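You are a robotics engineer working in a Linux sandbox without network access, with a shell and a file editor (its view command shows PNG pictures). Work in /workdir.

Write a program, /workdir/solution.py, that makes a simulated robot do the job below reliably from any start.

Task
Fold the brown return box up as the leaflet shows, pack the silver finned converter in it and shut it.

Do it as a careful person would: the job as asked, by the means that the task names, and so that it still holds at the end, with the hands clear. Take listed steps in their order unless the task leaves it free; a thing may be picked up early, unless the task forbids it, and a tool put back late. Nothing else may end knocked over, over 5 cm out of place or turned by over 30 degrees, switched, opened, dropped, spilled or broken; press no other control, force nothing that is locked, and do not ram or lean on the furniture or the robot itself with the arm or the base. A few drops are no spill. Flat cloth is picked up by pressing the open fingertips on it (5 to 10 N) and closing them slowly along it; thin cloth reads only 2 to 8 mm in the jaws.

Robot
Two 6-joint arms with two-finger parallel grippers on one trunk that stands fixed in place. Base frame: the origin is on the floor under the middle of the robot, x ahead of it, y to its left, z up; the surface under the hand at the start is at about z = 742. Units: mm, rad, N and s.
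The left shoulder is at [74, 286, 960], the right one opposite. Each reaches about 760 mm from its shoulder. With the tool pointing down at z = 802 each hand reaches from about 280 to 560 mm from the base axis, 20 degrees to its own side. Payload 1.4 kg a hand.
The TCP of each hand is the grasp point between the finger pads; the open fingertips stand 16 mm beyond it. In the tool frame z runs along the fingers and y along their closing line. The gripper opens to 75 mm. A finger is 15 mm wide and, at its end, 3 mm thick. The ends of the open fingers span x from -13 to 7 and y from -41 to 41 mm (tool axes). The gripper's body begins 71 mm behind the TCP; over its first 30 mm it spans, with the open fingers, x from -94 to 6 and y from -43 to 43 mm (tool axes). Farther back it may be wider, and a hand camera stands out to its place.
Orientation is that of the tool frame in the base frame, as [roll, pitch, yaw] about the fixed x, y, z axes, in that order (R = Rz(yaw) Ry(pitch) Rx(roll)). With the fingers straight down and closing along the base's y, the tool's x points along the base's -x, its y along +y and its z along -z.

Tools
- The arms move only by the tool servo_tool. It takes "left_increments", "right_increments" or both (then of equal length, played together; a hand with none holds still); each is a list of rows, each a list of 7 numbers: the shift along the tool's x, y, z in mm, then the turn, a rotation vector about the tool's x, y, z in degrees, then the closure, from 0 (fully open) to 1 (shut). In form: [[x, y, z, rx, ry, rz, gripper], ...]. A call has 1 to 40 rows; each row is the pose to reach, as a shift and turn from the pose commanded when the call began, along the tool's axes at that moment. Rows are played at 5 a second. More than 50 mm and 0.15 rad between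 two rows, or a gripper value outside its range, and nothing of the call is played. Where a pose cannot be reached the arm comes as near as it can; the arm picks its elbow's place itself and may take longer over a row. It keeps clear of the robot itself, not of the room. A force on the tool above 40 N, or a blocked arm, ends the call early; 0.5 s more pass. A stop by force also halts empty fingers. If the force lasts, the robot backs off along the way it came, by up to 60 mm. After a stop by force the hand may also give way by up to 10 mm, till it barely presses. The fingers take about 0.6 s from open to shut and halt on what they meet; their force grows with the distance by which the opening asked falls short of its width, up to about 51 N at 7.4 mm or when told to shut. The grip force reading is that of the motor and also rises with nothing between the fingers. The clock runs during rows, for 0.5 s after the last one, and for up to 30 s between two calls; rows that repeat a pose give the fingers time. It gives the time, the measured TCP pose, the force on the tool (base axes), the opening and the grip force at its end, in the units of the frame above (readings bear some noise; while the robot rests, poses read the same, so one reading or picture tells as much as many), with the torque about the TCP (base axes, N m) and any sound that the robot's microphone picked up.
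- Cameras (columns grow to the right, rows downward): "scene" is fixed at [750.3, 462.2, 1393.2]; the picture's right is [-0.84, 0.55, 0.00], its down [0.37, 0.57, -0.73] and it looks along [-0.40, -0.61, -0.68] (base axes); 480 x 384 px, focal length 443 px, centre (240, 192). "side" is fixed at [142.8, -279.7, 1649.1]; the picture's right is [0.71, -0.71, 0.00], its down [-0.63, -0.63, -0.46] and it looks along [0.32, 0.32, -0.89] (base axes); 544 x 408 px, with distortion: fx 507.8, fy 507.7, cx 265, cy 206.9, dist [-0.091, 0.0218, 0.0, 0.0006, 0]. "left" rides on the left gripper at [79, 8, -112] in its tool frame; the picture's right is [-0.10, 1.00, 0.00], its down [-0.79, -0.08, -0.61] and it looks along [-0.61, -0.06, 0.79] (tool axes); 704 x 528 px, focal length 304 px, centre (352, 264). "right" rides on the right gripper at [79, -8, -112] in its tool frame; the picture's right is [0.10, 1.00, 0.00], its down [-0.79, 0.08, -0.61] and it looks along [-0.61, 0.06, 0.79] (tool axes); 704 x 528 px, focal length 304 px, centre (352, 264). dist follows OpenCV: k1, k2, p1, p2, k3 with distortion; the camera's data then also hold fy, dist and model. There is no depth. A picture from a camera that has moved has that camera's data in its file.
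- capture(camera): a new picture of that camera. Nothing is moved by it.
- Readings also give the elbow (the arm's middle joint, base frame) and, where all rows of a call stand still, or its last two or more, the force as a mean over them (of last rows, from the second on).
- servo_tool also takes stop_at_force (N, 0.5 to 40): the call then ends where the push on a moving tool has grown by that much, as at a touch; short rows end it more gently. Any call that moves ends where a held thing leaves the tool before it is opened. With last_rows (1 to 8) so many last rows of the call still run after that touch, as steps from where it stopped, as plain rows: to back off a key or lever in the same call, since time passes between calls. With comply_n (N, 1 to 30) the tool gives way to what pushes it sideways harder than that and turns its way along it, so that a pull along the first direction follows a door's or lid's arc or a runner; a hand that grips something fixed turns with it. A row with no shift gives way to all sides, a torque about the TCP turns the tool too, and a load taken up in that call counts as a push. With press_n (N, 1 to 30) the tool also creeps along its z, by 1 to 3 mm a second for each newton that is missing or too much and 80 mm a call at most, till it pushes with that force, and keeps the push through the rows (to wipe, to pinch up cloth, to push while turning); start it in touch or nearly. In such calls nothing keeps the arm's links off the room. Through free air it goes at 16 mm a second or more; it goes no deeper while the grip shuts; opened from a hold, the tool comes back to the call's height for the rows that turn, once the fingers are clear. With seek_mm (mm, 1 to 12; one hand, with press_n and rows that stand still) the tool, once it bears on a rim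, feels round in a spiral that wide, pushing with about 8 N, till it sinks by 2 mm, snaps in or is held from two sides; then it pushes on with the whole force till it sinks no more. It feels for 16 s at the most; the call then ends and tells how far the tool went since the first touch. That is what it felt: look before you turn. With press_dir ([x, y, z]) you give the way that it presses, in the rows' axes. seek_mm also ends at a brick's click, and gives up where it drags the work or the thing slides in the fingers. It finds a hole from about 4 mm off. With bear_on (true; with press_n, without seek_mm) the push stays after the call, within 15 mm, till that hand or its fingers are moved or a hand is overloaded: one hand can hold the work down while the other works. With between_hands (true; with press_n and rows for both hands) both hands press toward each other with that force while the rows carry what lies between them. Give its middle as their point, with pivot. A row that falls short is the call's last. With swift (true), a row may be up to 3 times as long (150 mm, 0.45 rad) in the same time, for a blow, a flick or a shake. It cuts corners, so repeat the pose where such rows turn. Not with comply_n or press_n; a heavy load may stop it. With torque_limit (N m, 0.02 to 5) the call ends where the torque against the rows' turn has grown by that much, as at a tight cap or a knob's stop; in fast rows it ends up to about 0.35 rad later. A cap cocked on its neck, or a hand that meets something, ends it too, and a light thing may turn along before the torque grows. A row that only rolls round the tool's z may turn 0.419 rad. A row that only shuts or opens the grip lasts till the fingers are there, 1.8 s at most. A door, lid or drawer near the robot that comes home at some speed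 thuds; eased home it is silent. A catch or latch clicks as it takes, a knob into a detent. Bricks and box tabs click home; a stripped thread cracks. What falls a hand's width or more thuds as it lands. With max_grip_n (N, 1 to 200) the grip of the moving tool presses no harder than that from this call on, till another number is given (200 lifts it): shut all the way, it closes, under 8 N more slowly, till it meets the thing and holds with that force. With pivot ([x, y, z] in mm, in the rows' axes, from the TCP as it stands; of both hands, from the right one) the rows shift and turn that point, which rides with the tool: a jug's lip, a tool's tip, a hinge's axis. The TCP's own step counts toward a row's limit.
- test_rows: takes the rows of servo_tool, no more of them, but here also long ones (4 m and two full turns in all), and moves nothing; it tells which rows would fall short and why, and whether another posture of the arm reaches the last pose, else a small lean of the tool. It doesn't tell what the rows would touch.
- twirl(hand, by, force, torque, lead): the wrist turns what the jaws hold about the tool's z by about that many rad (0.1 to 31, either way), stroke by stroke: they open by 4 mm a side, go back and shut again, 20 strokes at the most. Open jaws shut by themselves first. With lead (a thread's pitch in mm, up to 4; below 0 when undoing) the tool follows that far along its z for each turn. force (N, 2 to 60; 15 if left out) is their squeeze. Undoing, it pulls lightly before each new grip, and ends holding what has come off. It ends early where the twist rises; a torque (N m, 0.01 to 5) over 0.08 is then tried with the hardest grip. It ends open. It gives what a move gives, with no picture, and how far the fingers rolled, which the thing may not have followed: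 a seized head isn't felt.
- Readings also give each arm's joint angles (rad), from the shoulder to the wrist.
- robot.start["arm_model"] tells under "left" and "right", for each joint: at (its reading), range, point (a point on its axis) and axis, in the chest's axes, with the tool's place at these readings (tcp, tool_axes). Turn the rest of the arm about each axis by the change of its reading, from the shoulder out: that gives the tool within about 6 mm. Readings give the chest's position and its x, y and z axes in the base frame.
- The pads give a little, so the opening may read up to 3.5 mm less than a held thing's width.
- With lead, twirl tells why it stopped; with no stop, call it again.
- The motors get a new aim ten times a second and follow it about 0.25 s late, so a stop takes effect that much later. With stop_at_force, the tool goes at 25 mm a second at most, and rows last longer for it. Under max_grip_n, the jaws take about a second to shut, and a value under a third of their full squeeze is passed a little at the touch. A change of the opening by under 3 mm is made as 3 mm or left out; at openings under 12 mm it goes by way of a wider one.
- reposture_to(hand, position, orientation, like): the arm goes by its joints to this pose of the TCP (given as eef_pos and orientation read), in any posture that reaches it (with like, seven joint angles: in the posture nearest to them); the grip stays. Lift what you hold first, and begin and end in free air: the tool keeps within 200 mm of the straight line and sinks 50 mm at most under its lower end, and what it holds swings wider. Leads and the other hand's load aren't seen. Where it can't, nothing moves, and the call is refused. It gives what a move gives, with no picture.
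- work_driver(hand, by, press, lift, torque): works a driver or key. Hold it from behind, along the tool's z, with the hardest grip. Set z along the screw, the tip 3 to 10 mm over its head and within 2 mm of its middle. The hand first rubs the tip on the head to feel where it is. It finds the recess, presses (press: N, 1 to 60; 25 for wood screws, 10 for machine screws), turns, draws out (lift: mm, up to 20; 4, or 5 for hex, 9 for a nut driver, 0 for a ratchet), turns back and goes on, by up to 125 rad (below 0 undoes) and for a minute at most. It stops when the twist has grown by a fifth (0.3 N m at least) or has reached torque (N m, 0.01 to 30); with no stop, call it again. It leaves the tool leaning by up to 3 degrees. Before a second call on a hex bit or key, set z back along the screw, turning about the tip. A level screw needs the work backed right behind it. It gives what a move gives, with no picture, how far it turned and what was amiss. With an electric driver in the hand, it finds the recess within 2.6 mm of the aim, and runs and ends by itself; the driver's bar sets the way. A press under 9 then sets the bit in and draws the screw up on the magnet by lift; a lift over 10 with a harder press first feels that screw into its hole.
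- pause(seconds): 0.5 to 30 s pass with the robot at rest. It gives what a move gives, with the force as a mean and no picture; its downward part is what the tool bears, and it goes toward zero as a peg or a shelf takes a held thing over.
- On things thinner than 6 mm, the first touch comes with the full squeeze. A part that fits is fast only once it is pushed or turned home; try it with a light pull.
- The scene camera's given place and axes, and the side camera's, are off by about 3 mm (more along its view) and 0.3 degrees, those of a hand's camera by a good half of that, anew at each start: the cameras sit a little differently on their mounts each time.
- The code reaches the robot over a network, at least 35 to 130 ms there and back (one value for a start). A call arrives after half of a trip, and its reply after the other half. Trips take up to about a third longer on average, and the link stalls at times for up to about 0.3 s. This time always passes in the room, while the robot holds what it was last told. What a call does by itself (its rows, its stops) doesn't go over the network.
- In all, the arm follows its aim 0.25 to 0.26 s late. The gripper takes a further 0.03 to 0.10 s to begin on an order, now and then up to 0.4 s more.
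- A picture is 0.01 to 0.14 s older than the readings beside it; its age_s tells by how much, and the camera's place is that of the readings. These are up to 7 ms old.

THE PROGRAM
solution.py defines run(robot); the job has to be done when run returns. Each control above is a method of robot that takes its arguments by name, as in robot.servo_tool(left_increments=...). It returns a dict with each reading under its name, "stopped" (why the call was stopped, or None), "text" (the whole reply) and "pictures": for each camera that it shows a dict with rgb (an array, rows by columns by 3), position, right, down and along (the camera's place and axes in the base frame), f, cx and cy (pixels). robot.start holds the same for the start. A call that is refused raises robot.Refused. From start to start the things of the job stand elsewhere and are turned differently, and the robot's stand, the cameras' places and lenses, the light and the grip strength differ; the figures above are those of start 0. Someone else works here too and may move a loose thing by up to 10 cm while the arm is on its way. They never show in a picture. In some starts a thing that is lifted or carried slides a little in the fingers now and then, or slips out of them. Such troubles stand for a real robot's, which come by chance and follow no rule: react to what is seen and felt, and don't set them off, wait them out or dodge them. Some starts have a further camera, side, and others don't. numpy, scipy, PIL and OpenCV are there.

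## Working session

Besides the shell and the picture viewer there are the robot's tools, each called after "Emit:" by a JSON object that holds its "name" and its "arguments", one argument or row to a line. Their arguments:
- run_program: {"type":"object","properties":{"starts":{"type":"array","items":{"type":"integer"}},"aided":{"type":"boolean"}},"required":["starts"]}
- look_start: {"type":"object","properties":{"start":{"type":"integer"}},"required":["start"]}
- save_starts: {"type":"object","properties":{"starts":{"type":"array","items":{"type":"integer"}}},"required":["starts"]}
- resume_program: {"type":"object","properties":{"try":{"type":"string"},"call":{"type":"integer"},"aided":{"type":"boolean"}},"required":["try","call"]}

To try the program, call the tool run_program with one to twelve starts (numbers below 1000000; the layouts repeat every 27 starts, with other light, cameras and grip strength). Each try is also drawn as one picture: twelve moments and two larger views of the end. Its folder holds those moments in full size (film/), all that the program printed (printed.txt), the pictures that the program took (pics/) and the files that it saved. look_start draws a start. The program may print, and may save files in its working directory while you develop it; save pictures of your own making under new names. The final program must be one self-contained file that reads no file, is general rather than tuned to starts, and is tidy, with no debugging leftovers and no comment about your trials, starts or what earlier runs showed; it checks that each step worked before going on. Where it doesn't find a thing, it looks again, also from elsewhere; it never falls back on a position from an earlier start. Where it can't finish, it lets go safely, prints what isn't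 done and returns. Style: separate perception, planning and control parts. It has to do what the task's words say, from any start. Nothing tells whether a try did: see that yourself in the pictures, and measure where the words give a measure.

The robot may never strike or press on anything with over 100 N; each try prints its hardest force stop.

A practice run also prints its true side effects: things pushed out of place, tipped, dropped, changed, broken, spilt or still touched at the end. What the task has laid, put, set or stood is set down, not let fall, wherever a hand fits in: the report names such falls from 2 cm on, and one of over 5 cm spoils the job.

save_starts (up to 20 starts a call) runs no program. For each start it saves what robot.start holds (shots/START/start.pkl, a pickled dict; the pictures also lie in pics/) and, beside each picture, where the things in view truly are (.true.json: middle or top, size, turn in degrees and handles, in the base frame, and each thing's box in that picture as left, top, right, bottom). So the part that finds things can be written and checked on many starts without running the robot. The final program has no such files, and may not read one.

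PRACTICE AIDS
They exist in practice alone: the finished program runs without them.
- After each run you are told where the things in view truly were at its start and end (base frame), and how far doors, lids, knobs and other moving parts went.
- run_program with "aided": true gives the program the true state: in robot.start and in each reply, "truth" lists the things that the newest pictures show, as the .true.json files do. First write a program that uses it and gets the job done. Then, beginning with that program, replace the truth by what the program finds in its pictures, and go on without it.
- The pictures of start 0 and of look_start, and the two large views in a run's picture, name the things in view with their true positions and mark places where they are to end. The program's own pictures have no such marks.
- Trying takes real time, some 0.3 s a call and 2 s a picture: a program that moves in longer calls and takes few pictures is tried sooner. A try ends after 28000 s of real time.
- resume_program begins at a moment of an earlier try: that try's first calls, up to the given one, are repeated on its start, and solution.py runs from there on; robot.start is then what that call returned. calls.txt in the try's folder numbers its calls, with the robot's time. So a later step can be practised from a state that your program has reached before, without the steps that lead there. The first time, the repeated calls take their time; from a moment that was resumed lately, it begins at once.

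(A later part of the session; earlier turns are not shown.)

```bash
cd /workdir && cat src/4_control.py && cat src/6_job.py
```

```text
# -------------------------------------------------------------------------------------- control

JOINT_STIFFNESS = np.array([80, 80, 80, 10, 10, 10.0])
LINK_FLEX = 0.06
MOST_LEAD, MOST_LEAD_TURN = 118, 0.44
FULL_GRIP = 200
NEAR_ENOUGH = 45
ASTRAY = 14


@dataclass(frozen=True)
class Aim:
    """The fingertips' true pose and opening, and the force that their point `contact` is to put on the work."""

    pose: np.ndarray
    opening: float
    force: np.ndarray = field(default_factory=lambda: np.zeros(3))
    contact: np.ndarray = field(default_factory=lambda: np.zeros(3))

    @property
    def point(self):
        return apply(self.pose, self.contact)

    def moved(self, offset):
        return replace(self, pose=shift(offset) @ self.pose)

    def eased(self, share=0.0):
        return replace(self, force=share * self.force)

    def pushing(self, force):
        return replace(self, force=np.array(force, float))

    def opened(self, opening):
        return replace(self, opening=opening)

    def raised(self, height):
        return self.eased().moved((0, 0, height))

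    def drawn_back(self, distance):
        return self.eased().moved(-distance * self.pose[:3, 2])


@dataclass(frozen=True)
class Stroke:
    """Aims to go through in rows of at most `step` mm and `turn` rad, and rows of rest after the last.

    With `within`, the hand is brought that near to each aim, in so many `tries`, before it goes on."""

    aims: list
    step: float = 30
    rest: int = 1
    turn: float = 0.12
    grip: float = None
    within: float = None
    tries: int = 3


def between(a, b, step, turn):
    gap = pose_gap(b.pose, a.pose)
    count = max(1, int(np.ceil(max(norm(gap[:3]) / step, norm(gap[3:]) / turn))))
    return [Aim(pose(twist(t * gap)[:3, :3] @ a.pose[:3, :3], a.pose[:3, 3] + t * gap[:3]),
                a.opening + t * (b.opening - a.opening), a.force + t * (b.force - a.force), b.contact)
            for t in np.arange(1, count + 1) / count]


class Arm:
    """One arm: its readings, its aim, and the joint command that lies beyond the aim by what the force needs."""

    def __init__(self, start, hand):
        self.hand, self.model = hand, ArmModel(start, hand)
        self.read(start)
        self.aim = Aim(np.eye(4), self.opening)
        self.settle()

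    def read(self, reply):
        self.reading, self.opening = read_pose(reply, self.hand), reply[self.hand + "_opening"]
        self.joints = self.model.chain.solve(self.reading, np.array(reply[self.hand + "_joint angles"])[MOVING_JOINTS])[0]

    def settle(self):
        """Take the measured pose as the commanded one, as the robot does when it stops a call."""
        self.command, self.commanded, self.planned = self.reading, self.joints, self.joints
        self.aim, self.bias = Aim(self.tips(), self.aim.opening), np.zeros(3)

    def recalibrate(self, errors, tips_in_camera):
        self.model.errors = errors
        if tips_in_camera is not None:
            self.model.tips_in_camera = tips_in_camera
        self.aim = replace(self.aim, pose=self.model.tips(self.planned))

    def tips(self):
        return self.model.tips(self.joints - LINK_FLEX * (self.commanded - self.joints))

    def shortfall(self, aim):
        return aim.point - apply(self.tips(), aim.contact)

    def path(self, stroke):
        aims = [replace(self.aim, pose=self.model.tips(self.planned))]
        for aim in stroke.aims:
            aims += between(aims[-1], aim, stroke.step, stroke.turn)
        return aims[1:] + aims[-1:] * stroke.rest

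    def swing(self, aim):
        """A path to the aim that is straight in the joints."""
        goal = self.model.posture(aim.pose, 0.03, NEAR_ENOUGH)
        if goal is None:
            raise Trouble(f"the {self.hand} hand cannot reach there")
        change = goal - self.planned
        return [Aim(self.model.tips(self.planned + t * change), self.aim.opening + t * (aim.opening - self.aim.opening))
                for t in np.linspace(0, 1, int(np.abs(change).max() / 0.1) + 3)[1:]] + [aim] * 2

    def rows(self, path):
        """For each row of the path: its aim, the joints that reach the aim, and the joints to command.

        The command may lead the hand only so far, or the robot would take the arm for blocked."""
        chain, planned, before, rows = self.model.chain, self.planned, self.commanded, []
        for aim in path:
            planned = self.model.solve(aim.pose, planned, 0.02, NEAR_ENOUGH)
            if planned is None:
                raise Trouble(f"the {self.hand} hand cannot reach there")
            T, points, axes = chain.frames(planned)
            lead = (1 + LINK_FLEX) * np.cross(axes, aim.point - points) @ aim.force / 1000 / JOINT_STIFFNESS
            ahead = pose_gap(chain.tcp(planned + lead), T)
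            lead /= max(1, norm(ahead[:3]) / MOST_LEAD, norm(ahead[3:]) / MOST_LEAD_TURN)
            commanded = np.clip(planned + lead, chain.low + 0.005, chain.high - 0.005)
            gap = pose_gap(chain.tcp(commanded), chain.tcp(before))
            parts = int(max(norm(gap[:3]) / 42, norm(gap[3:]) / 0.13)) + 1
            rows += [(aim, planned, before + (commanded - before) * (k + 1) / parts) for k in range(parts)]
            before = commanded
        return rows

    def increments(self, rows):
        gaps = [(inv(self.command) @ self.model.chain.tcp(commanded), aim.opening) for aim, _, commanded in rows]
        return [np.r_[T[:3, 3], rotation_vector(T[:3, :3]) / DEG, np.clip(1 - opening / WIDE_OPEN, 0, 1)].tolist() for T, opening in gaps]

    def reached(self, row):
        self.aim, self.planned, self.commanded = row
        self.command = self.model.chain.tcp(self.commanded)


class Slipped(Trouble):
    """What the fingers held has left them."""

    def __init__(self, rest_of_path):
        super().__init__("what the fingers held slipped out")
        self.rest_of_path = rest_of_path


class Rig:
    """Both arms and their cameras."""

    def __init__(self, robot):
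        self.robot = robot
        self.arms = {hand: Arm(robot.start, hand) for hand in HANDS}
        self.clicks = 0
        self.adrift = set()

    def read(self, reply):
        for arm in self.arms.values():
            arm.read(reply)
        self.clicks += sum(line.count("click") for line in reply["text"].splitlines() if line.startswith("heard"))

    def play(self, hand, path, grip=None):
        arm = self.arms[hand]
        rows = arm.rows(path)
        options = {} if grip is None else {"max_grip_n": grip}
        for first in range(0, len(rows), 40):
            batch = rows[first:first + 40]
            try:
                reply = self.robot.servo_tool(**{hand + "_increments": arm.increments(batch)}, **options)
            except self.robot.Refused as refusal:
                raise Trouble(f"the robot refused a move: {refusal}")
            arm.reached(batch[-1])
            self.read(reply)
            if reply["stopped"]:
                for each in self.arms.values():
                    each.settle()
                self.adrift.update(HANDS)
                row = re.search(r"row (\d+).*held thing", reply["stopped"])
                if row:
                    raise Slipped([aim for aim, _, _ in rows[first + int(row[1]) - 1:]])
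                raise Trouble(reply["stopped"])
            if "out of reach" in reply["text"]:
                self.adrift.add(hand)
                if norm(arm.shortfall(arm.aim)) > 30:
                    raise Trouble(f"the {hand} hand was kept from its path")

    def play_through(self, hand, path, grip=None):
        """Play the path to its end. Card that gives way in the fingers halts both arms, so both take up their aims again."""
        other = self.arms[OTHER[hand]]
        held = other.aim
        for _ in range(8):
            try:
                if held.force.any() and other.aim is not held:
                    self.play(other.hand, other.path(Stroke([held.eased(0.5), held])))
            except Slipped:
                continue
            try:
                return self.play(hand, path, grip)
            except Slipped as slip:
                path = slip.rest_of_path
        raise Trouble("the card keeps slipping in the fingers")

    def run(self, hand, *strokes):
        arm = self.arms[hand]
        for stroke in strokes:
            if stroke.within is None:
                arm.bias = np.zeros(3)
                self.play_through(hand, arm.path(stroke), stroke.grip)
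            else:
                for aim in stroke.aims:
                    self.insist(arm, aim, stroke)

    def insist(self, arm, aim, stroke):
        """What the hand falls short by is added to its command, and kept for the next aim."""
        for _ in range(stroke.tries):
            self.play_through(arm.hand, arm.path(Stroke([aim.moved(arm.bias)], 4, 0, 0.07)))
            shortfall = arm.shortfall(aim)
            if norm(shortfall) < stroke.within:
                return
            arm.bias = arm.bias + 0.8 * shortfall
            arm.bias *= min(1, 35 / norm(arm.bias))

    def hop(self, hand, aim):
        """Go to the aim through free air."""
        arm = self.arms[hand]
        arm.bias = np.zeros(3)
        for _ in range(2):
            if hand in self.adrift or norm(arm.shortfall(arm.aim)) > ASTRAY:
                self.regain(hand)
            if norm(pose_gap(aim.pose, arm.aim.pose) * POSE_WEIGHTS) > 8 or aim.opening != arm.aim.opening:
                self.play_through(hand, arm.swing(aim))

    def regain(self, hand):
        """Give a hand in free air a known command again, which a stop under load leaves in doubt."""
        arm = self.arms[hand]
        try:
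            target = arm.reading
            reply = self.robot.reposture_to(hand=hand, position=target[:3, 3].tolist(),
                                            orientation=Rotation.from_matrix(target[:3, :3]).as_euler("xyz").tolist(),
                                            like=np.insert(arm.joints, 2, 0).tolist())
        except self.robot.Refused:
            return
        arm.settle()
        self.read(reply)
        self.adrift.discard(hand)

    def view(self, hand):
        picture = self.robot.capture(camera=hand)["pictures"][hand]
        model = self.arms[hand].model
        joints = model.chain.solve(camera_pose(picture) @ inv(model.mount), self.arms[hand].joints)[0]
        return View(picture, hand, joints, model.camera(joints))


# -------------------------------------------------------------------------------------- the job

PROPPED = ("left side", "right side", "left back ear", "right back ear")
LOCKED = {"front wall": 89, "wall top": 81, "inner wall": 98, "left side": 88, "right side": 88, "left front ear": 90, "right front ear": 90}
DOUBLED_WALL = 10.5
WINGS = ("right wing", "left wing")
LOOKOUTS = ((165, 165), (110, 200), (210, 190))


@dataclass(frozen=True)
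class Step:
    """A goal, the test that it is reached, the action that gets there, and the panels that may move meanwhile.

    `fixes` are the angles that the box's make settles once the goal is reached."""

    goal: str
    reached: object
    action: object
    panels: tuple = ()
    attempts: int = 4
    fixes: dict = field(default_factory=dict)


class Job:
    def __init__(self, robot):
        self.rig = Rig(robot)
        self.arms = self.rig.arms
        self.models = {hand: arm.model for hand, arm in self.arms.items()}
        self.box = Box(WORK_CENTRE)
        self.strip = self.sites = self.converter = None
        self.holds = {}
        self.watched = ()
        self.attempt = 0
        self.creased = set()
        self.packed = False

    def steps(self):
        def folded(name, least):
            return lambda: self.box.angles[name] * np.sign(least) >= abs(least)

        def creased(name):
            return lambda: name in self.creased and self.box.angles[name] > 80

        def box_at(site, distance=12, angle=6):
            return lambda: near(self.box.place, getattr(self.sites, site), distance, angle)

        yield Step("find the blank and calibrate the arms on it", lambda: self.sites is not None, self.calibrate)
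        yield Step("put the converter out of the way", self.converter_parked, self.park_converter, attempts=9)
        yield Step("lay the blank straight", box_at("sides"), lambda: self.drag(self.sites.sides), attempts=7)
        for hand in HANDS:
            name = f"{hand} side"
            yield Step(f"fold up the {name}", folded(name, 52), partial(self.fold_side, hand), (name,))
        for hand in HANDS[::-1]:
            side, front, back = (f"{hand} {part}" for part in ("side", "front ear", "back ear"))
            yield Step(f"fold in the {front}", folded(front, 72), partial(self.fold_ear, front, 160, 80), (side, front))
            yield Step(f"prop the {side} on its back ear", folded(back, -38), partial(self.fold_ear, back, -130, 88), (side, back))
        yield Step("turn the box crosswise", box_at("front"), self.turn_box, PROPPED, 6)
        yield Step("lift the front wall", folded("front wall", 17), self.lift_front, FRONT + PROPPED)
        yield Step("crease the front wall's top", lambda: sum(self.box.angles[name] for name in FRONT) > 65, self.bend_front, FRONT + PROPPED)
        yield Step("roll the inner wall in and its tabs into their slots", folded("front wall", 76), self.lock_front, FRONT + PROPPED, 5, LOCKED)
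        yield Step("press the tabs till they click", lambda: self.rig.clicks > 0, self.press_front_wall)
        yield Step("draw the box within reach", box_at("back", 16, 8), lambda: self.move_box_by_clamp(self.sites.back))
        for hand in HANDS:
            name = f"{hand} back ear"
            yield Step(f"fold in the {name}", folded(name, 45), partial(self.fold_in_back_ear, name), (name,))
            yield Step(f"crease the {name}", creased(name), partial(self.crease_back_ear, name), (name,))
        yield Step("raise the back wall", folded("back wall", 26), self.raise_back_wall, ("back wall", "lid"))
        for name in WINGS:
            yield Step(f"fold the {name}", folded(name, 66), partial(self.fold_wing, name), ("back wall", name))
        for name in WINGS:
            yield Step(f"crease the {name}", creased(name), partial(self.crease_wing, name), ("back wall", name))
        yield Step("set the box down for packing", box_at("packing", 16, 8), lambda: self.move_box_by_clamp(self.sites.packing))
        yield Step("fold the flap", folded("flap", 56), self.fold_flap, ("back wall", "lid", "flap"))
        yield Step("pack the converter", lambda: self.packed, self.pack, ("back wall",), attempts=7)
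        yield Step("shut the lid", lambda: self.box.angles["back wall"] > 78 < self.box.angles["lid"], self.shut, ("back wall", "lid"))

    def achieve(self, step):
        """Work at a step until a look at the box shows that it is done."""
        self.watched = step.panels
        for self.attempt in range(step.attempts):
            if step.reached():
                break
< truncated lines 336-428 >
...oose_sites(self.strip)

    def locate_converter(self):
        """Look for the converter where it was seen last, then all over the strip."""
        self.let_go()
        spots = [(self.strip.front + x, self.strip.right + y) for x, y in ((130, 110), (250, 130), (60, 190), (250, 280), (130, 300))]
        for x, y in ([] if self.converter is None else [self.converter[:2] + (0, 60)]) + spots:
            self.converter = find_converter(self.views_from((x, y), 110, 190), self.strip, np.array([x + 40, y - 30]), 250)
            if self.converter is not None:
                return
        raise Trouble("the converter is not to be seen")

    # Holding and working

    def release(self, hand):
        """The hand lets go, draws back along its fingers and rises."""
        arm = self.arms[hand]
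        aim = arm.aim.eased()
        if aim.point[2] < TABLE + 100:
            loose = aim.opened(0 if arm.opening < 1.2 else max(aim.opening, 24 if arm.opening < 7.5 else 45))
            away = loose.raised(6).drawn_back(45)
            self.rig.run(hand, Stroke([arm.aim.eased(0.5), aim], 10, 0), Stroke([loose], rest=2, grip=FULL_GRIP),
                         Stroke([loose.raised(6), away, away.raised(max(TABLE + 105 - away.point[2], 0))], 15, 0))
        self.holds.pop(hand, None)

    def hold(self, hand, plan):
        """Hold the box down at the planned spot, unless the hand does so already."""
        if self.holds.get(hand) is plan:
            return
        self.let_go()
        self.holds[hand] = plan
        self.rig.hop(OTHER[hand], perch(OTHER[hand], self.box.place))
        self.rig.hop(hand, plan(self.box, hand).raised(67))
        self.check_box_in_place()
        self.rig.run(hand, *press_strokes(plan(self.box, hand)))
        self.check_box_in_place()

    def clamp(self):
        """The right hand takes the box by its doubled front wall, unless it has it already."""
        if self.holds.get("right") is on_front_wall:
            return
        self.let_go()
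        self.look()
        self.holds["right"] = on_front_wall
        self.perform("right", [Stroke([on_front_wall(self.box, z, 36) for z in (85, 52)]), Stroke([on_front_wall(self.box, 14, 36)], 10),
                               Stroke([on_front_wall(self.box, 14, 0)], rest=6, grip=30)])
        if not 5 < self.arms["right"].opening < 14:
            raise Trouble("the fingers missed the front wall")
        self.check_box_in_place()

    def perform(self, hand, strokes):
        self.rig.hop(hand, strokes[0].aims[0])
        self.rig.run(hand, *strokes)

    def pinch(self, hand, pinch):
        self.perform(hand, pinch.take)
        if not 0.8 < self.arms[hand].opening < 5:
            raise Trouble("the fingers missed the card")
        self.rig.run(hand, *pinch.turn, *pinch.let_go)

    def squeeze(self, name, strokes):
        """The left hand squeezes a crease flat, which two layers of card between its fingers confirm."""
        self.perform("left", strokes[:-1])
        if 4 < self.arms["left"].opening < 9.5:
            self.creased.add(name)
            self.expect({name: 94})
        self.rig.run("left", strokes[-1])

    def expect(self, angles):
        self.box = self.box.folded(angles)

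    def move_box_by_clamp(self, site):
        self.clamp()
        if not near(self.box.place, site, 12, 6):
            grasp = inv(self.box.frame) @ self.arms["right"].aim.pose
            start, end = (Aim(frame @ grasp, 0) for frame in (self.box.frame, on_table(site)))
            self.rig.run("right", Stroke([start.raised(4), end.raised(4), end.pushing((0, 0, -10))], 10, 2, 0.06))
            self.box = self.box.at(site)
            self.look()

    def perform_alone(self, hand, strokes):
        self.rig.hop(OTHER[hand], aside(OTHER[hand], self.box.place))
        self.perform(hand, strokes)

    def sight_converter(self, plan):
        """The carry for the converter as it is seen from right above it, or None if no grip reaches it."""
        for _ in range(3):
            carry, before = plan(self.converter), self.converter
            if carry is None:
                return None
            self.rig.hop(OTHER[carry.hand], aside(OTHER[carry.hand], self.box.place))
            self.rig.hop(carry.hand, carry.take.opened(WIDE_OPEN).raised(67))
            self.converter = find_converter([self.rig.view(carry.hand)], self.strip, before, 130)
            if self.converter is None:
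                raise Trouble("the converter is gone")
            if norm(self.converter[:2] - before[:2]) < 25 and abs(wrap(self.converter[2] - before[2], 180)) < 15:
                return plan(self.converter)
        raise Trouble("the converter does not lie still")

    def move_converter(self, plan):
        """Carry the converter as planned or, where no grip reaches it, slide it to where one may."""
        carry = self.sight_converter(plan)
        if carry is None:
            self.perform_alone(*converter_slide_strokes(self.models, self.converter))
        else:
            self.carry_converter(carry)

    def carry_converter(self, carry):
        hand, arm = carry.hand, self.arms[carry.hand]
        self.perform_alone(hand, [Stroke([carry.take.opened(WIDE_OPEN).raised(height) for height in (67, 35)], within=3, tries=2)])
        self.rig.run(hand, Stroke([carry.take.opened(WIDE_OPEN).moved(arm.bias * (1, 1, 0))], 12), Stroke([carry.take], rest=5, grip=FULL_GRIP))
        if not 44 < arm.opening < 55:
            self.open_and_rise(hand, WIDE_OPEN)
            raise Trouble("the fingers missed the converter")
        try:
            self.rig.play(hand, arm.path(Stroke(carry.way, 12)))
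            self.rig.run(hand, Stroke(carry.way[-1:], within=2))
            self.rig.play(hand, arm.path(Stroke([carry.put.moved(arm.bias * (1, 1, 0))], 6, 2)))
            self.converter = np.r_[carry.put.point[:2], wrap(place_of(carry.put.pose)[2], 180)]
        except Trouble:
            if arm.opening > 40:
                self.rig.play(hand, arm.path(Stroke([arm.aim.moved((0, 0, carry.put.point[2] - arm.aim.point[2]))], 6)))
            raise
        finally:
            self.open_and_rise(hand, 57)

    def open_and_rise(self, hand, opening):
        loose = self.arms[hand].aim.eased().opened(opening)
        self.rig.run(hand, Stroke([loose], rest=3), Stroke([loose.raised(70)], 10, 0))

    # The steps' actions

    def converter_parked(self):
        return self.converter is not None and near(self.converter, self.sites.parking, 28, 14)

    def park_converter(self):
        if covers(self.box, self.sites.parking, 45):
            return self.drag(self.box.place + (0, 70, 0))
        self.locate_converter()
        if not self.converter_parked():
            self.move_converter(partial(plan_parking, self.models, self.strip, self.sites.parking))
            self.locate_converter()

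    def drag(self, goal):
        route = drag_route(self.strip, self.box, goal)
        self.perform_alone(*drag_strokes(self.models, route))
        self.box = self.box.at(route[-1])

    def fold_side(self, hand):
        self.hold(OTHER[hand], hold_on_base)
        self.perform(hand, side_strokes(self.box, hand, 18 + self.attempt))
        self.expect({f"{hand} side": 69})

    def fold_ear(self, name, goal, wall_angle):
        hand = name.split()[0]
        self.hold(OTHER[hand], hold_on_lid)
        pinch = ear_pinch(self.models[hand], self.box, name, goal, wall_angle)
        self.pinch(hand, pinch)
        self.expect({name: spring_back(pinch.angle)})
        if goal < 0:
            self.expect({f"{hand} side": 80})

    def turn_box(self):
        self.let_go()
        self.look()
        hand, pinch, end = carry_by_side(self.models, self.box, self.sites.front)
        self.rig.hop(OTHER[hand], aside(OTHER[hand], self.box.place))
        self.pinch(hand, pinch)
        self.box = end

    def lift_front(self):
        self.hold("left", hold_between_ears)
        self.perform("right", front_lift_strokes(self.box, 12 + 2 * self.attempt))
        self.expect({"front wall": 36, "wall top": 2})

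    def bend_front(self):
        self.hold("left", hold_between_ears)
        self.perform("right", front_bend_strokes(self.box))
        self.expect({"front wall": 53, "wall top": 33, "inner wall": 8})

    def lock_front(self):
        self.hold("left", hold_between_ears)
        if self.box.angles["wall top"] + self.box.angles["inner wall"] > 88:
            self.perform("right", front_unbend_strokes(self.box))
            self.expect({"front wall": 25, "wall top": 30, "inner wall": 40})
            self.bend_front()
            self.look()
        self.rig.clicks = 0
        self.roll_inner_wall()
        self.press_tabs()
        if self.rig.clicks:
            self.expect(LOCKED)
        else:
            self.holds["left"] = hold_between_ears
            self.perform("left", press_strokes(hold_between_ears(self.box, "left")))
        self.release("right")

    def roll_inner_wall(self):
        """The right hand brings the inner wall's tabs over their slots, and keeps them there."""
        right = self.arms["right"]
        self.perform("right", front_roll_strokes(self.box))
        if right.tips()[2, 3] > TABLE + 27:
            self.expect({"front wall": 53, "wall top": 50})
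            raise Trouble("the inner wall does not pass the ears")
        self.expect({"front wall": 53, "wall top": 50, "inner wall": 55})
        self.rig.run("right", *front_squeeze_strokes(self.box))
        for _ in range(2):
            if right.opening > DOUBLED_WALL:
                self.rig.run("right", *regrip_strokes(self.box))
        if not 6 < right.opening < 15:
            raise Trouble("the doubled wall is not between the fingers")
        self.rig.run("right", Stroke([Aim(right.tips(), 0).pushing((0, 0, -3))], grip=12))

    def bear_on_wall_top(self):
        """The left hand stops holding the box, which then goes with the right one, and presses on the doubled wall."""
        left, right = self.arms["left"], self.arms["right"]
        offset = self.box.place - (*right.tips()[:2, 3], 0)
        self.holds.clear()
        self.rig.run("left", lift_stroke(left.aim))
        for _ in range(3):
            self.box = self.box.at(offset + (*right.tips()[:2, 3], 0))
            self.perform("left", wall_top_strokes(self.box))
            if left.tips()[2, 3] > TABLE + 33:
                return
            self.rig.run("left", *off_wall_top_strokes(self.box, Aim(left.tips(), 0)))
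            offset[:2] -= 3 * self.box.frame[:2, 0]

    def press_tabs(self):
        """The left hand presses harder each time, till the tabs click."""
        self.bear_on_wall_top()
        bearing = self.arms["left"].aim
        for grip, share in ((12, 1), (22, 1.35), (16, 1.7)):
            slide, let_be = tab_strokes(self.box, grip)
            self.rig.run("left", Stroke([bearing.eased(share)]))
            for strokes in (slide, let_be):
                if not self.rig.clicks:
                    self.rig.run("right", *strokes)
            self.rig.run("left", Stroke([bearing.eased(0.4)]))
            if self.rig.clicks:
                break
            self.rig.run("right", *regrip_strokes(self.box))
        self.leave_wall_top(bearing.eased(0.4))

    def leave_wall_top(self, bearing):
        """The right hand holds the box down while the left comes off it. A finger that sticks in the card is worked loose."""
        right = self.arms["right"]
        self.rig.run("right", Stroke([Aim(right.tips(), 0)], rest=3, grip=35), Stroke([Aim(right.tips(), 0).pushing((0, 0, -14))]))
        for twist_angle in (20, -20, 30):
            self.rig.run("left", *off_wall_top_strokes(self.box, bearing))
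            if norm(right.shortfall(right.aim)) < 22:
                return
            twisted = replace(bearing, pose=bearing.pose @ pose(rz(twist_angle)), opening=16)
            self.rig.run("left", Stroke([bearing.raised(10), twisted.raised(10), bearing.raised(10)], 8))

    def press_front_wall(self):
        self.let_go()
        self.hold("right", hold_on_front_wall)

    def fold_in_back_ear(self, name):
        self.hold("right", hold_on_front_wall)
        pinch = ear_pinch(self.models["left"], self.box, name, 150, 88, 9)
        self.pinch("left", pinch)
        self.expect({name: spring_back(pinch.angle)})

    def crease_back_ear(self, name):
        self.hold("right", hold_on_front_wall)
        self.squeeze(name, ear_squeeze_strokes(self.box, name))

    def raise_back_wall(self):
        self.clamp()
        level = self.arms["right"].aim.eased()
        reach, swing = lid_raise_strokes(self.box)
        self.rig.run("right", Stroke([pitched(self.box, level, 10)], 5, 1, 0.04))
        try:
            self.perform("left", reach)
        finally:
            self.rig.run("right", Stroke([level.pushing((0, 0, -8))], 5, 1, 0.04))
        self.rig.run("left", *swing)
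        self.expect({"back wall": 43})

    def fold_wing(self, name):
        self.move_box_by_clamp(self.sites.left_wing if name == "left wing" else self.sites.right_wing)
        pinch = wing_pinch(self.models["left"], self.box, name)
        self.pinch("left", pinch)
        self.expect({name: spring_back(pinch.angle)})

    def crease_wing(self, name):
        self.move_box_by_clamp(self.sites.creasing)
        self.rig.run("right", Stroke([self.arms["right"].aim.pushing((0, 0, -20))], 5))
        self.squeeze(name, wing_squeeze_strokes(self.box, name))

    def fold_flap(self):
        self.hold("right", hold_on_front_wall)
        pinch = flap_pinch(self.models["left"], self.box)
        self.pinch("left", pinch)
        self.expect({"flap": spring_back(pinch.angle), "back wall": 22})

    def converter_in_box(self):
        place = find_converter(self.look(), self.strip, self.box.place, 40, TABLE + CARD)
        return place is not None and abs(wrap(place[2] - self.box.place[2] - 90, 180)) < 25

    def pack(self):
        self.let_go()
        if self.attempt == 0 or not self.converter_in_box():
            self.locate_converter()
            self.look()
            turning, inside = apply(self.box.frame, [(-115, 0, 0), (1.7, 0, 0)])
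            self.move_converter(lambda start: plan_carry(self.models, start, turning, (*inside[:2], self.box.place[2] + 90), CARD, 48))
        self.packed = self.converter_in_box()

    def shut(self):
        self.hold("right", hold_on_front_wall)
        self.perform("left", lid_over_strokes(self.box))
        self.holds.clear()
        for hand, stroke in tuck_strokes(self.box):
            self.rig.run(hand, stroke)
        self.expect({"back wall": 88, "lid": 93, "flap": 90})


def run(robot):
    job = Job(robot)
    steps = list(job.steps())
    for index, step in enumerate(steps):
        if not job.achieve(step):
            job.let_go()
            print("Not done:", "; ".join(left.goal for left in steps[index:]) + ".")
            return
    print("The box is folded, packed and shut.")
```

```bash
cd /workdir && sed -n 1,330p src/5_planning.py
```

```text
# ------------------------------------------------------------------------------------- planning

WORK_CENTRE = np.array([380.0, 80.0, 0.0])
SHELF_FRONT, SHELF_TOP = 165, 850
CONVERTER_WEIGHT = 2.5
HAND_CORNERS = np.array([(x, s * y, z) for s in (1, -1) for x, y, z in
                         [(0, 42, 0), (-94, 50, -66), (-94, 50, -107), (102, 25, -108), (102, 25, -150), (-44, 31, -200)]])


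@dataclass(frozen=True)
class Sites:
    """Places on the bench that both hands reach, each turned so that the creases to be folded suit the wrists."""

    sides: np.ndarray
    front: np.ndarray
    back: np.ndarray
    right_wing: np.ndarray
    left_wing: np.ndarray
    creasing: np.ndarray
    packing: np.ndarray
    parking: np.ndarray


def choose_sites(strip):
    y_lengthwise = np.clip(92, strip.right + 190, strip.left - 140)
    y = np.clip(62, strip.right + 175, strip.left - 125)
    x_props_on_bench = max(385, strip.front + 125)
    x_parking = min(max(560, x_props_on_bench + 148), strip.back - 62)
    x_back = min(385, x_parking - 175)
    y_wings = np.clip(-10, strip.right + 128, strip.left - 220)
    places = [(366, y_lengthwise, 2), (x_props_on_bench, y, 90), (x_back, y, 90), (395, y_wings, 120), (425, y_wings, 92),
              (375, y, 82), (x_back - 8, max(50, strip.right + 175), 89), (x_parking, strip.right + 47, 0)]
    return Sites(*np.array(places, float))


def covers(box, place, margin):
    """Whether the flat blank comes within the margin of a place."""
    return norm(apply(box.frame, at_height(EDGE_POINTS, 0))[:, :2] - place[:2], axis=1).min() < margin


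def facing(azimuth, tilt):
    """Fingers pointing down and, by the tilt, toward the azimuth, with the camera behind them."""
    return rz(azimuth) @ ry(-tilt) @ DOWN


def spot(frame, point, rotation, opening, force=(0, 0, 0), finger=0, x=0):
    """An aim in a frame's axes, for the pad of one finger (1 or -1) or for the middle between them."""
    contact = np.array([x, finger * opening / 2, 0.0])
    return Aim(frame @ pose(rotation, point - rotation @ contact), opening, frame[:3, :3] @ force, contact)


def lengthwise(box, u, v, z, tilt, opening=0, force=(0, 0), finger=0, skew=0):
    """An aim with the jaws closing along u and the fingers tilted toward +u; the force is along u and z."""
    rotation = rz(skew) @ ry(-tilt) @ rz(-90) @ DOWN
    return spot(box.frame, (u, v, z), rotation, opening, (force[0], 0, force[1]), finger)


def reachable(model, poses, margin=0.06):
    """How many of the poses, from the first on, the hand can go through."""
    joints = model.posture(poses[0], margin)
    for count, T in enumerate(poses):
        joints = None if joints is None else model.solve(T, joints, margin)
        if joints is None:
            return count
    return len(poses)


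def clear_of_shelf(T, margin=20):
    corners = apply(T, HAND_CORNERS)
    return ((corners[:, 0] > SHELF_FRONT + margin) | (corners[:, 2] > SHELF_TOP + margin)).all()


def feasible(model, aims, margin):
    """Whether the hand can go through all the aims, clear of the robot's shelf."""
    poses = [aim.pose for aim in aims]
    return all(map(clear_of_shelf, poses)) and reachable(model, poses, margin) == len(poses)


def perch(hand, place, out=165, height=165, opening=0):
    """Where a hand waits beside a place, with its camera looking at it."""
    side = SIDE_OF[hand]
    position = (np.clip(place[0] - 35, 270, 420), place[1] + side * out, TABLE + height)
    return Aim(pose(rx(-side * 20) @ DOWN, position), opening)


def aside(hand, place):
    """Where a hand waits while the other one needs all the room."""
    return Aim(pose(facing(0, 15), (320, place[1] + SIDE_OF[hand] * 300, TABLE + 220)), 0)


def calibration_aims(model, hand, box, count=20):
    """Views of the blank from postures as unlike as may be, in an order that keeps the moves short."""
    random, middle = np.random.default_rng(0), (box.place + WORK_CENTRE) / 2
    outline, found = apply(box.frame, at_height(EDGE_POINTS[::8], 0)), []
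    for _ in range(6000):
        x, y, z, heading, tilt, lean, roll = random.uniform((-70, -100, 85, -50, -10, -25, -100), (70, 100, 170, 50, 55, 25, 100))
        T = pose(rz(heading - SIDE_OF[hand] * 50) @ ry(-tilt) @ rx(lean) @ rz(roll) @ DOWN, (middle[0] + x, middle[1] + y, TABLE + z))
        offsets = apply(T, HAND_CORNERS) - (*box.place[:2], TABLE)
        high_enough = (offsets[:, 2] > np.where(np.abs(offsets[:, 1]) > 170, 150, 80)).all()
        safe = high_enough and offsets[:, 0].max() < 170 and (SIDE_OF[hand] * offsets[:, 1]).min() > -150
        local = apply(inv(T @ inv(FINGERTIPS) @ model.mount), outline)
        sideways, down = (local[:, :2] / np.maximum(local[:, 2:], 1)).T
        in_view = (np.abs(sideways) < 1.05) & (down > -0.78) & ((down < -0.2) | ((down < 0.2) & (np.abs(sideways) > 0.62)))
        if safe and in_view.mean() > 0.55 and clear_of_shelf(T, 45) and len(found) < 6 * count:
            joints = model.posture(T, 0.12)
            if joints is not None:
                found.append((joints * (2, 2, 2, 1, 1, 0.6), Aim(T, WIDE_OPEN)))
    chosen = found[:1]
    while len(chosen) < min(count, len(found)):
        chosen.append(max(found, key=lambda view: min(norm(view[0] - other[0]) for other in chosen)))
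    return [aim for _, aim in sorted(chosen, key=lambda view: view[0][5])]


def drag_route(strip, box, goal):
    """Places that take the flat blank toward the goal, clear of the strip's border and of the parked converter.

    The blank turns with the fingers only while it slides, so it goes to and fro for as long as the turn needs."""
    across = apply(pose(rz(box.place[2])), at_height(EDGE_POINTS, 0))[:, 1]
    y = np.clip(goal[1], strip.right + 80 - across[EDGE_POINTS[:, 0] > 90].min(), strip.left + 5 - across.max())
    end, turn = np.array([goal[0], y]), np.clip(wrap(goal[2] - box.place[2]), -50, 50)
    rounds = int(np.ceil((abs(turn) / 0.12 - norm(end - box.place[:2]) - 25) / 100))
    points = np.array([box.place[:2], end] + [end + (50 if strip.back > 680 else -50, 0), end] * rounds)
    travel = np.r_[0, np.cumsum(norm(np.diff(points, axis=0), axis=1))]
    return np.c_[points, box.place[2] + turn * travel / max(travel[-1], 1)]


def drag_strokes(models, route):
    """The hand that slides the flat blank along the route under its fingertips, and its strokes."""
    for u in (0, -30, 30):
        for hand in sorted(HANDS, key=lambda h: -SIDE_OF[h] * route[0][1]):
            heading = np.clip(-SIDE_OF[hand] * 60 + route[0][2], -80, 80) - route[0][2]
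            aims = [spot(on_table(place), (u, 0, 3), facing(heading, 0), 70, (0, 0, -15)) for place in route]
            if feasible(models[hand], [aims[0].raised(70), *aims], 0.12):
                return hand, slide_strokes(aims)
    raise Trouble("the blank is out of reach")


def slide_strokes(aims):
    """Press on a thing and slide it along under the fingertips, pulling as hard as the bench's friction asks."""
    slide = []
    for start, end in zip(aims, aims[1:]):
        pull = 6.3 * (end.point - start.point) / max(norm(end.point - start.point), 5)
        slide += [start, start.pushing(start.force + pull), end.pushing(end.force + pull)]
    return press_strokes(aims[0]) + [Stroke(slide, 6, 2, 0.04), Stroke(aims[-1:], 5, 2), lift_stroke(aims[-1])]


def press_strokes(aim):
    return [Stroke([aim.raised(67), aim.raised(11)]), Stroke([aim.eased(), aim.pushing(aim.force * (0, 0, 0.5)), aim], 5)]


def lift_stroke(aim, height=70):
    return Stroke([aim.eased(0.5), aim.eased(), aim.raised(height)], 20, 0)


def hold_on_base(box, hand):
    """The holder also pushes across the base, against the finger that prises the far side."""
    side = SIDE_OF[hand]
    return spot(box.frame, (0, side * 52, 3), facing(-side * 82, 36 + 3 * side), 45, (0, -side * 7, -22), x=7)


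def hold_on_lid(box, hand):
    side = SIDE_OF[hand]
    return spot(box.frame, (150, side * 72, 3), facing(-side * 70, 33), 40, (0, 0, -15), x=7)


def hold_between_ears(box, hand):
    return lengthwise(box, 34, 12, 5, -44, force=(0, -27))


def hold_on_front_wall(box, hand, force=24):
    return lengthwise(box, -35, -10, 40, 70, force=(0, -force))


def side_strokes(box, hand, firmness):
    """A finger pad prises the side's edge off the bench by friction, if need be, goes under it and sweeps it over."""
    side, width, effort = SIDE_OF[hand], 38, 3.5
    crease, upright = box.frame @ pose(rz(side * 90), (0, side * 81.5, 0)), rz(-side * 90) @ DOWN

    def pad(out, z, force=(0, 0), tilt=7):
        return spot(crease, (out, 0, z), ry(tilt) @ upright, 30, (force[0], 0, force[1]), side)

    def prised(angle, push):
        c, s = cos_sin(0.75 * angle)
        lift = min(angle / 14, 1.3) * effort + min(angle / 2 - 2, 1.5)
        return pad((width - 2) * c, width * np.sin(angle * DEG), (-push * c - lift * s, -push * s + lift * c))

    def swept(angle, load=1.0):
        (c, s), (cd, sd) = cos_sin(angle), cos_sin(max(angle, 60))
        lift = effort * load
        push = lift / np.tan(np.clip(angle + 30, 16, 90) * DEG)
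        z = max(1.5 + width * s - 1.5 * c - 8 * sd, 0.5)
        return pad(width * c + 1.5 * s - 8 * cd, z, (-push * c - lift * s, -push * s + lift * c), 30)

    prise = [
        Stroke([pad(48, 70), pad(47, 14)]),
        Stroke([pad(45, 1, (0, -3))], 5),
        Stroke([pad(38, 0, (-2, -3)), pad(37, 0, (-0.4 * firmness, -3)), pad(36, 0, (-0.7 * firmness, -5)), pad(35, 0, (-firmness, -5))], 3),
        Stroke([prised(angle, 0.86 * firmness) for angle in range(0, 37, 3)], 5, 2),
        Stroke([prised(36, 0.4 * firmness), pad(36, 19), pad(48, 16)], 6, 0),
    ]
    return (prise if box.angles[hand + " side"] < 16 else [Stroke([pad(52, 70, tilt=30), pad(50, 16, tilt=30)])]) + [
        Stroke([pad(48, 3, tilt=30), pad(45, 0, (0, -4), 30), pad(34, 0, (-3, -4), 30), pad(32, 0, (-4, -3), 30)], 3),
        Stroke([swept(angle) for angle in (*range(16, 48, 4), *range(48, 149, 10))], 10, 2),
        Stroke([swept(125, 0), swept(100, 0), pad(10, 43, tilt=30), pad(18, 75, tilt=30)], 12, 0),
    ]


def astride(box, name, angles, point, fingers, camera):
    """The pose of fingertips on both faces of a panel, at a point and along directions of the flat blank."""
    fingers, camera = np.array(fingers, float), np.array(camera, float)
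    rotation = np.array([camera, np.cross(fingers, camera), fingers]).T
    return box.folded(angles).panels[name] @ pose(rotation, (*point, CARD / 2))


def spring_back(angle):
    """Where a crease comes to rest after it has been folded to that angle."""
    return 0.6 * np.sign(angle) * max(abs(angle) - 13, 0)


@dataclass(frozen=True)
class Pinch:
    """Strokes that take a panel by its faces, turn it to `angle` and let it go."""

    take: list
    turn: list
    let_go: list
    angle: float


def plan_pinch(model, grasp, position, now, goal, flips=(1, -1), least_skew=0):
    """A pinch that gets far toward the goal; grasp(angle, flip) is the fingertips' pose on the panel.

    Where the wrist needs it, the jaws come onto the panel askew and wider open; they turn it as they shut."""
    way, options = np.sign(goal - now), []
    step = 5 * way
    for flip in flips:
        for skew in range(least_skew, 31 + least_skew // 2, 5):
            angles = np.r_[np.arange(now + skew * way, goal, step), goal]
            first = Aim(pose(grasp(angles[0], flip)[:3, :3], position) @ shift((skew / 6, 0, 0)), 40 + skew / 6)
            count = reachable(model, [first.drawn_back(52).pose] + [grasp(a, flip) for a in angles]) - 1
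            if count > 0:
                options.append((angles[count - 1] * way - skew, flip, angles[:count], first))
                break
    if not options:
        raise Trouble("a panel is out of reach")
    _, flip, angles, first = max(options, key=lambda option: option[:2])
    rest = spring_back(angles[-1])
    held = [Aim(grasp(a, flip), 0) for a in angles]
    back = [Aim(grasp(a, flip), 0) for a in np.r_[np.arange(angles[-1], rest, -1.4 * step), rest]]
    loose = back[-1].opened(20)
    return Pinch([Stroke([first.drawn_back(52), first.drawn_back(2)], 15), Stroke([held[0].opened(14), held[0]], 8, 2)],
                 [Stroke(held, 8, 2)], [Stroke(back + [loose] * 3 + [loose.drawn_back(55).opened(24)], 12, 0)], angles[-1])


def ear_pinch(model, box, name, goal, wall_angle, lean=0):
    wall, side, end = PANELS[name][0], SIDE_OF[name.split()[0]], 1 if "back" in name else -1
    c, s = cos_sin(lean)

    def grasp(angle, flip, wall_angle=wall_angle):
        point = (end * (79 + lean / 4.5), side * (98.5 + lean / 4.5))
        return astride(box, name, {wall: wall_angle, name: angle}, point, (end * s, -side * c, 0), (-end * flip * c, -flip * side * s, 0))

    now = box.angles[name]
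    return plan_pinch(model, grasp, grasp(now, 1, box.angles[wall])[:3, 3], now, goal)


def wing_pinch(model, box, name):
    side, (c, s) = SIDE_OF[name.split()[0]], cos_sin(25)

    def grasp(angle, flip):
        return astride(box, name, {name: angle}, (144, side * 100), (-c, -side * s, 0), (flip * s, -flip * side * c, 0))

    now = box.angles[name]
    return plan_pinch(model, grasp, grasp(now, 1)[:3, 3], now, 160, (1,), 35 if side > 0 and now < 20 else 0)


def flap_pinch(model, box):
    """The lid is lowered as the flap comes up, which spares the wrist."""
    raised = box.angles["back wall"]

    def grasp(angle, flip):
        angles = {"back wall": np.interp(angle, (0, 40, 100), (raised, raised - 2, 8)), "flap": angle}
        return astride(box, "flap", angles, (188, 40), (-1, 0, 0), (0, flip, 0))

    now = box.angles["flap"]
    return plan_pinch(model, grasp, astride(box, "flap", {}, (188, 40), (-1, 0, 0), (0, 1, 0))[:3, 3], now, 140, (1,))


def wing_squeeze_strokes(box, name):
    """Open jaws astride the lid sweep the wing down onto it and squeeze the crease; the last stroke lets go."""
    side, lid = SIDE_OF[name.split()[0]], box.panels["lid"]
    skew, outside, over = (0, -38, 16) if side > 0 else (15, -28, 30)

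    def jaws(inward, opening, low=0, back=0, push=0, dip=5):
        rotation = ry(-dip) @ rz(skew) @ np.array([[0, 0, -1], [1, 0, 0], [0, -1, 0]])
        position = np.array([137, side * (77 - inward), low + opening / 2]) - back * rotation[:, 2]
        return Aim(lid @ pose(rotation, position), opening, -side * push * lid[:3, 1])

    return [
        Stroke([jaws(outside, 60, -26, 75), jaws(outside, 60, -26), jaws(outside, 28, -8)], 10, 2),
        Stroke([jaws(outside + 20, 28, -7), jaws(outside + 32, 24, -2, push=1.5)], 5),
        Stroke([jaws(over, 21, 1, push=2.5)], 5, 2),
        Stroke([jaws(over, 0, 5, dip=0)], 5, 5),
        Stroke([jaws(over, 22)] * 2 + [jaws(over - 10, 60, -14)] * 2 + [jaws(over - 10, 60, -14, 85)], 12),
    ]


def ear_squeeze_strokes(box, name):
    """Open jaws astride the side wall sweep its back ear up to it and squeeze the crease; the last stroke lets go."""
    side = SIDE_OF[name.split()[0]]

    def jaws(u, opening, z=17, push=0, outside=6):
        return spot(box.frame, (u, side * (83 + outside - opening / 2), z), facing(180, 12), opening, (-push, 0, 0))

    start, wide = (np.interp(box.angles[name], (45, 76), values) for values in ((92, 71), (32, 42)))
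    return [
        Stroke([jaws(start, wide, 85), jaws(start, wide, 52), jaws(start, wide)], 15),
        Stroke([jaws(48, wide), jaws(32, min(wide, 36), push=1), jaws(20, 26, push=1.5), jaws(17, 20, push=1)], 5),
        Stroke([jaws(17, 0, outside=-3)], 5, 5),
        Stroke([jaws(17, 24)] * 2 + [jaws(20, 24, 48), jaws(20, 24, 85)], 12, 0),
    ]


def carry_by_side(models, box, goal):
    """The hand and the pinch on a side wall that slide the box farthest toward the goal, and where it gets to."""
    way = np.r_[goal[:2] - box.place[:2], wrap(goal[2] - box.place[2])]
    count = int(max(norm(way[:2]) / 25, abs(way[2]) / 10)) + 1
    boxes, options = [box.at(box.place + way * k / count) for k in range(count + 1)], []
    for hand in HANDS:
        for wall, side in (("left side", 1), ("right side", -1)):
```

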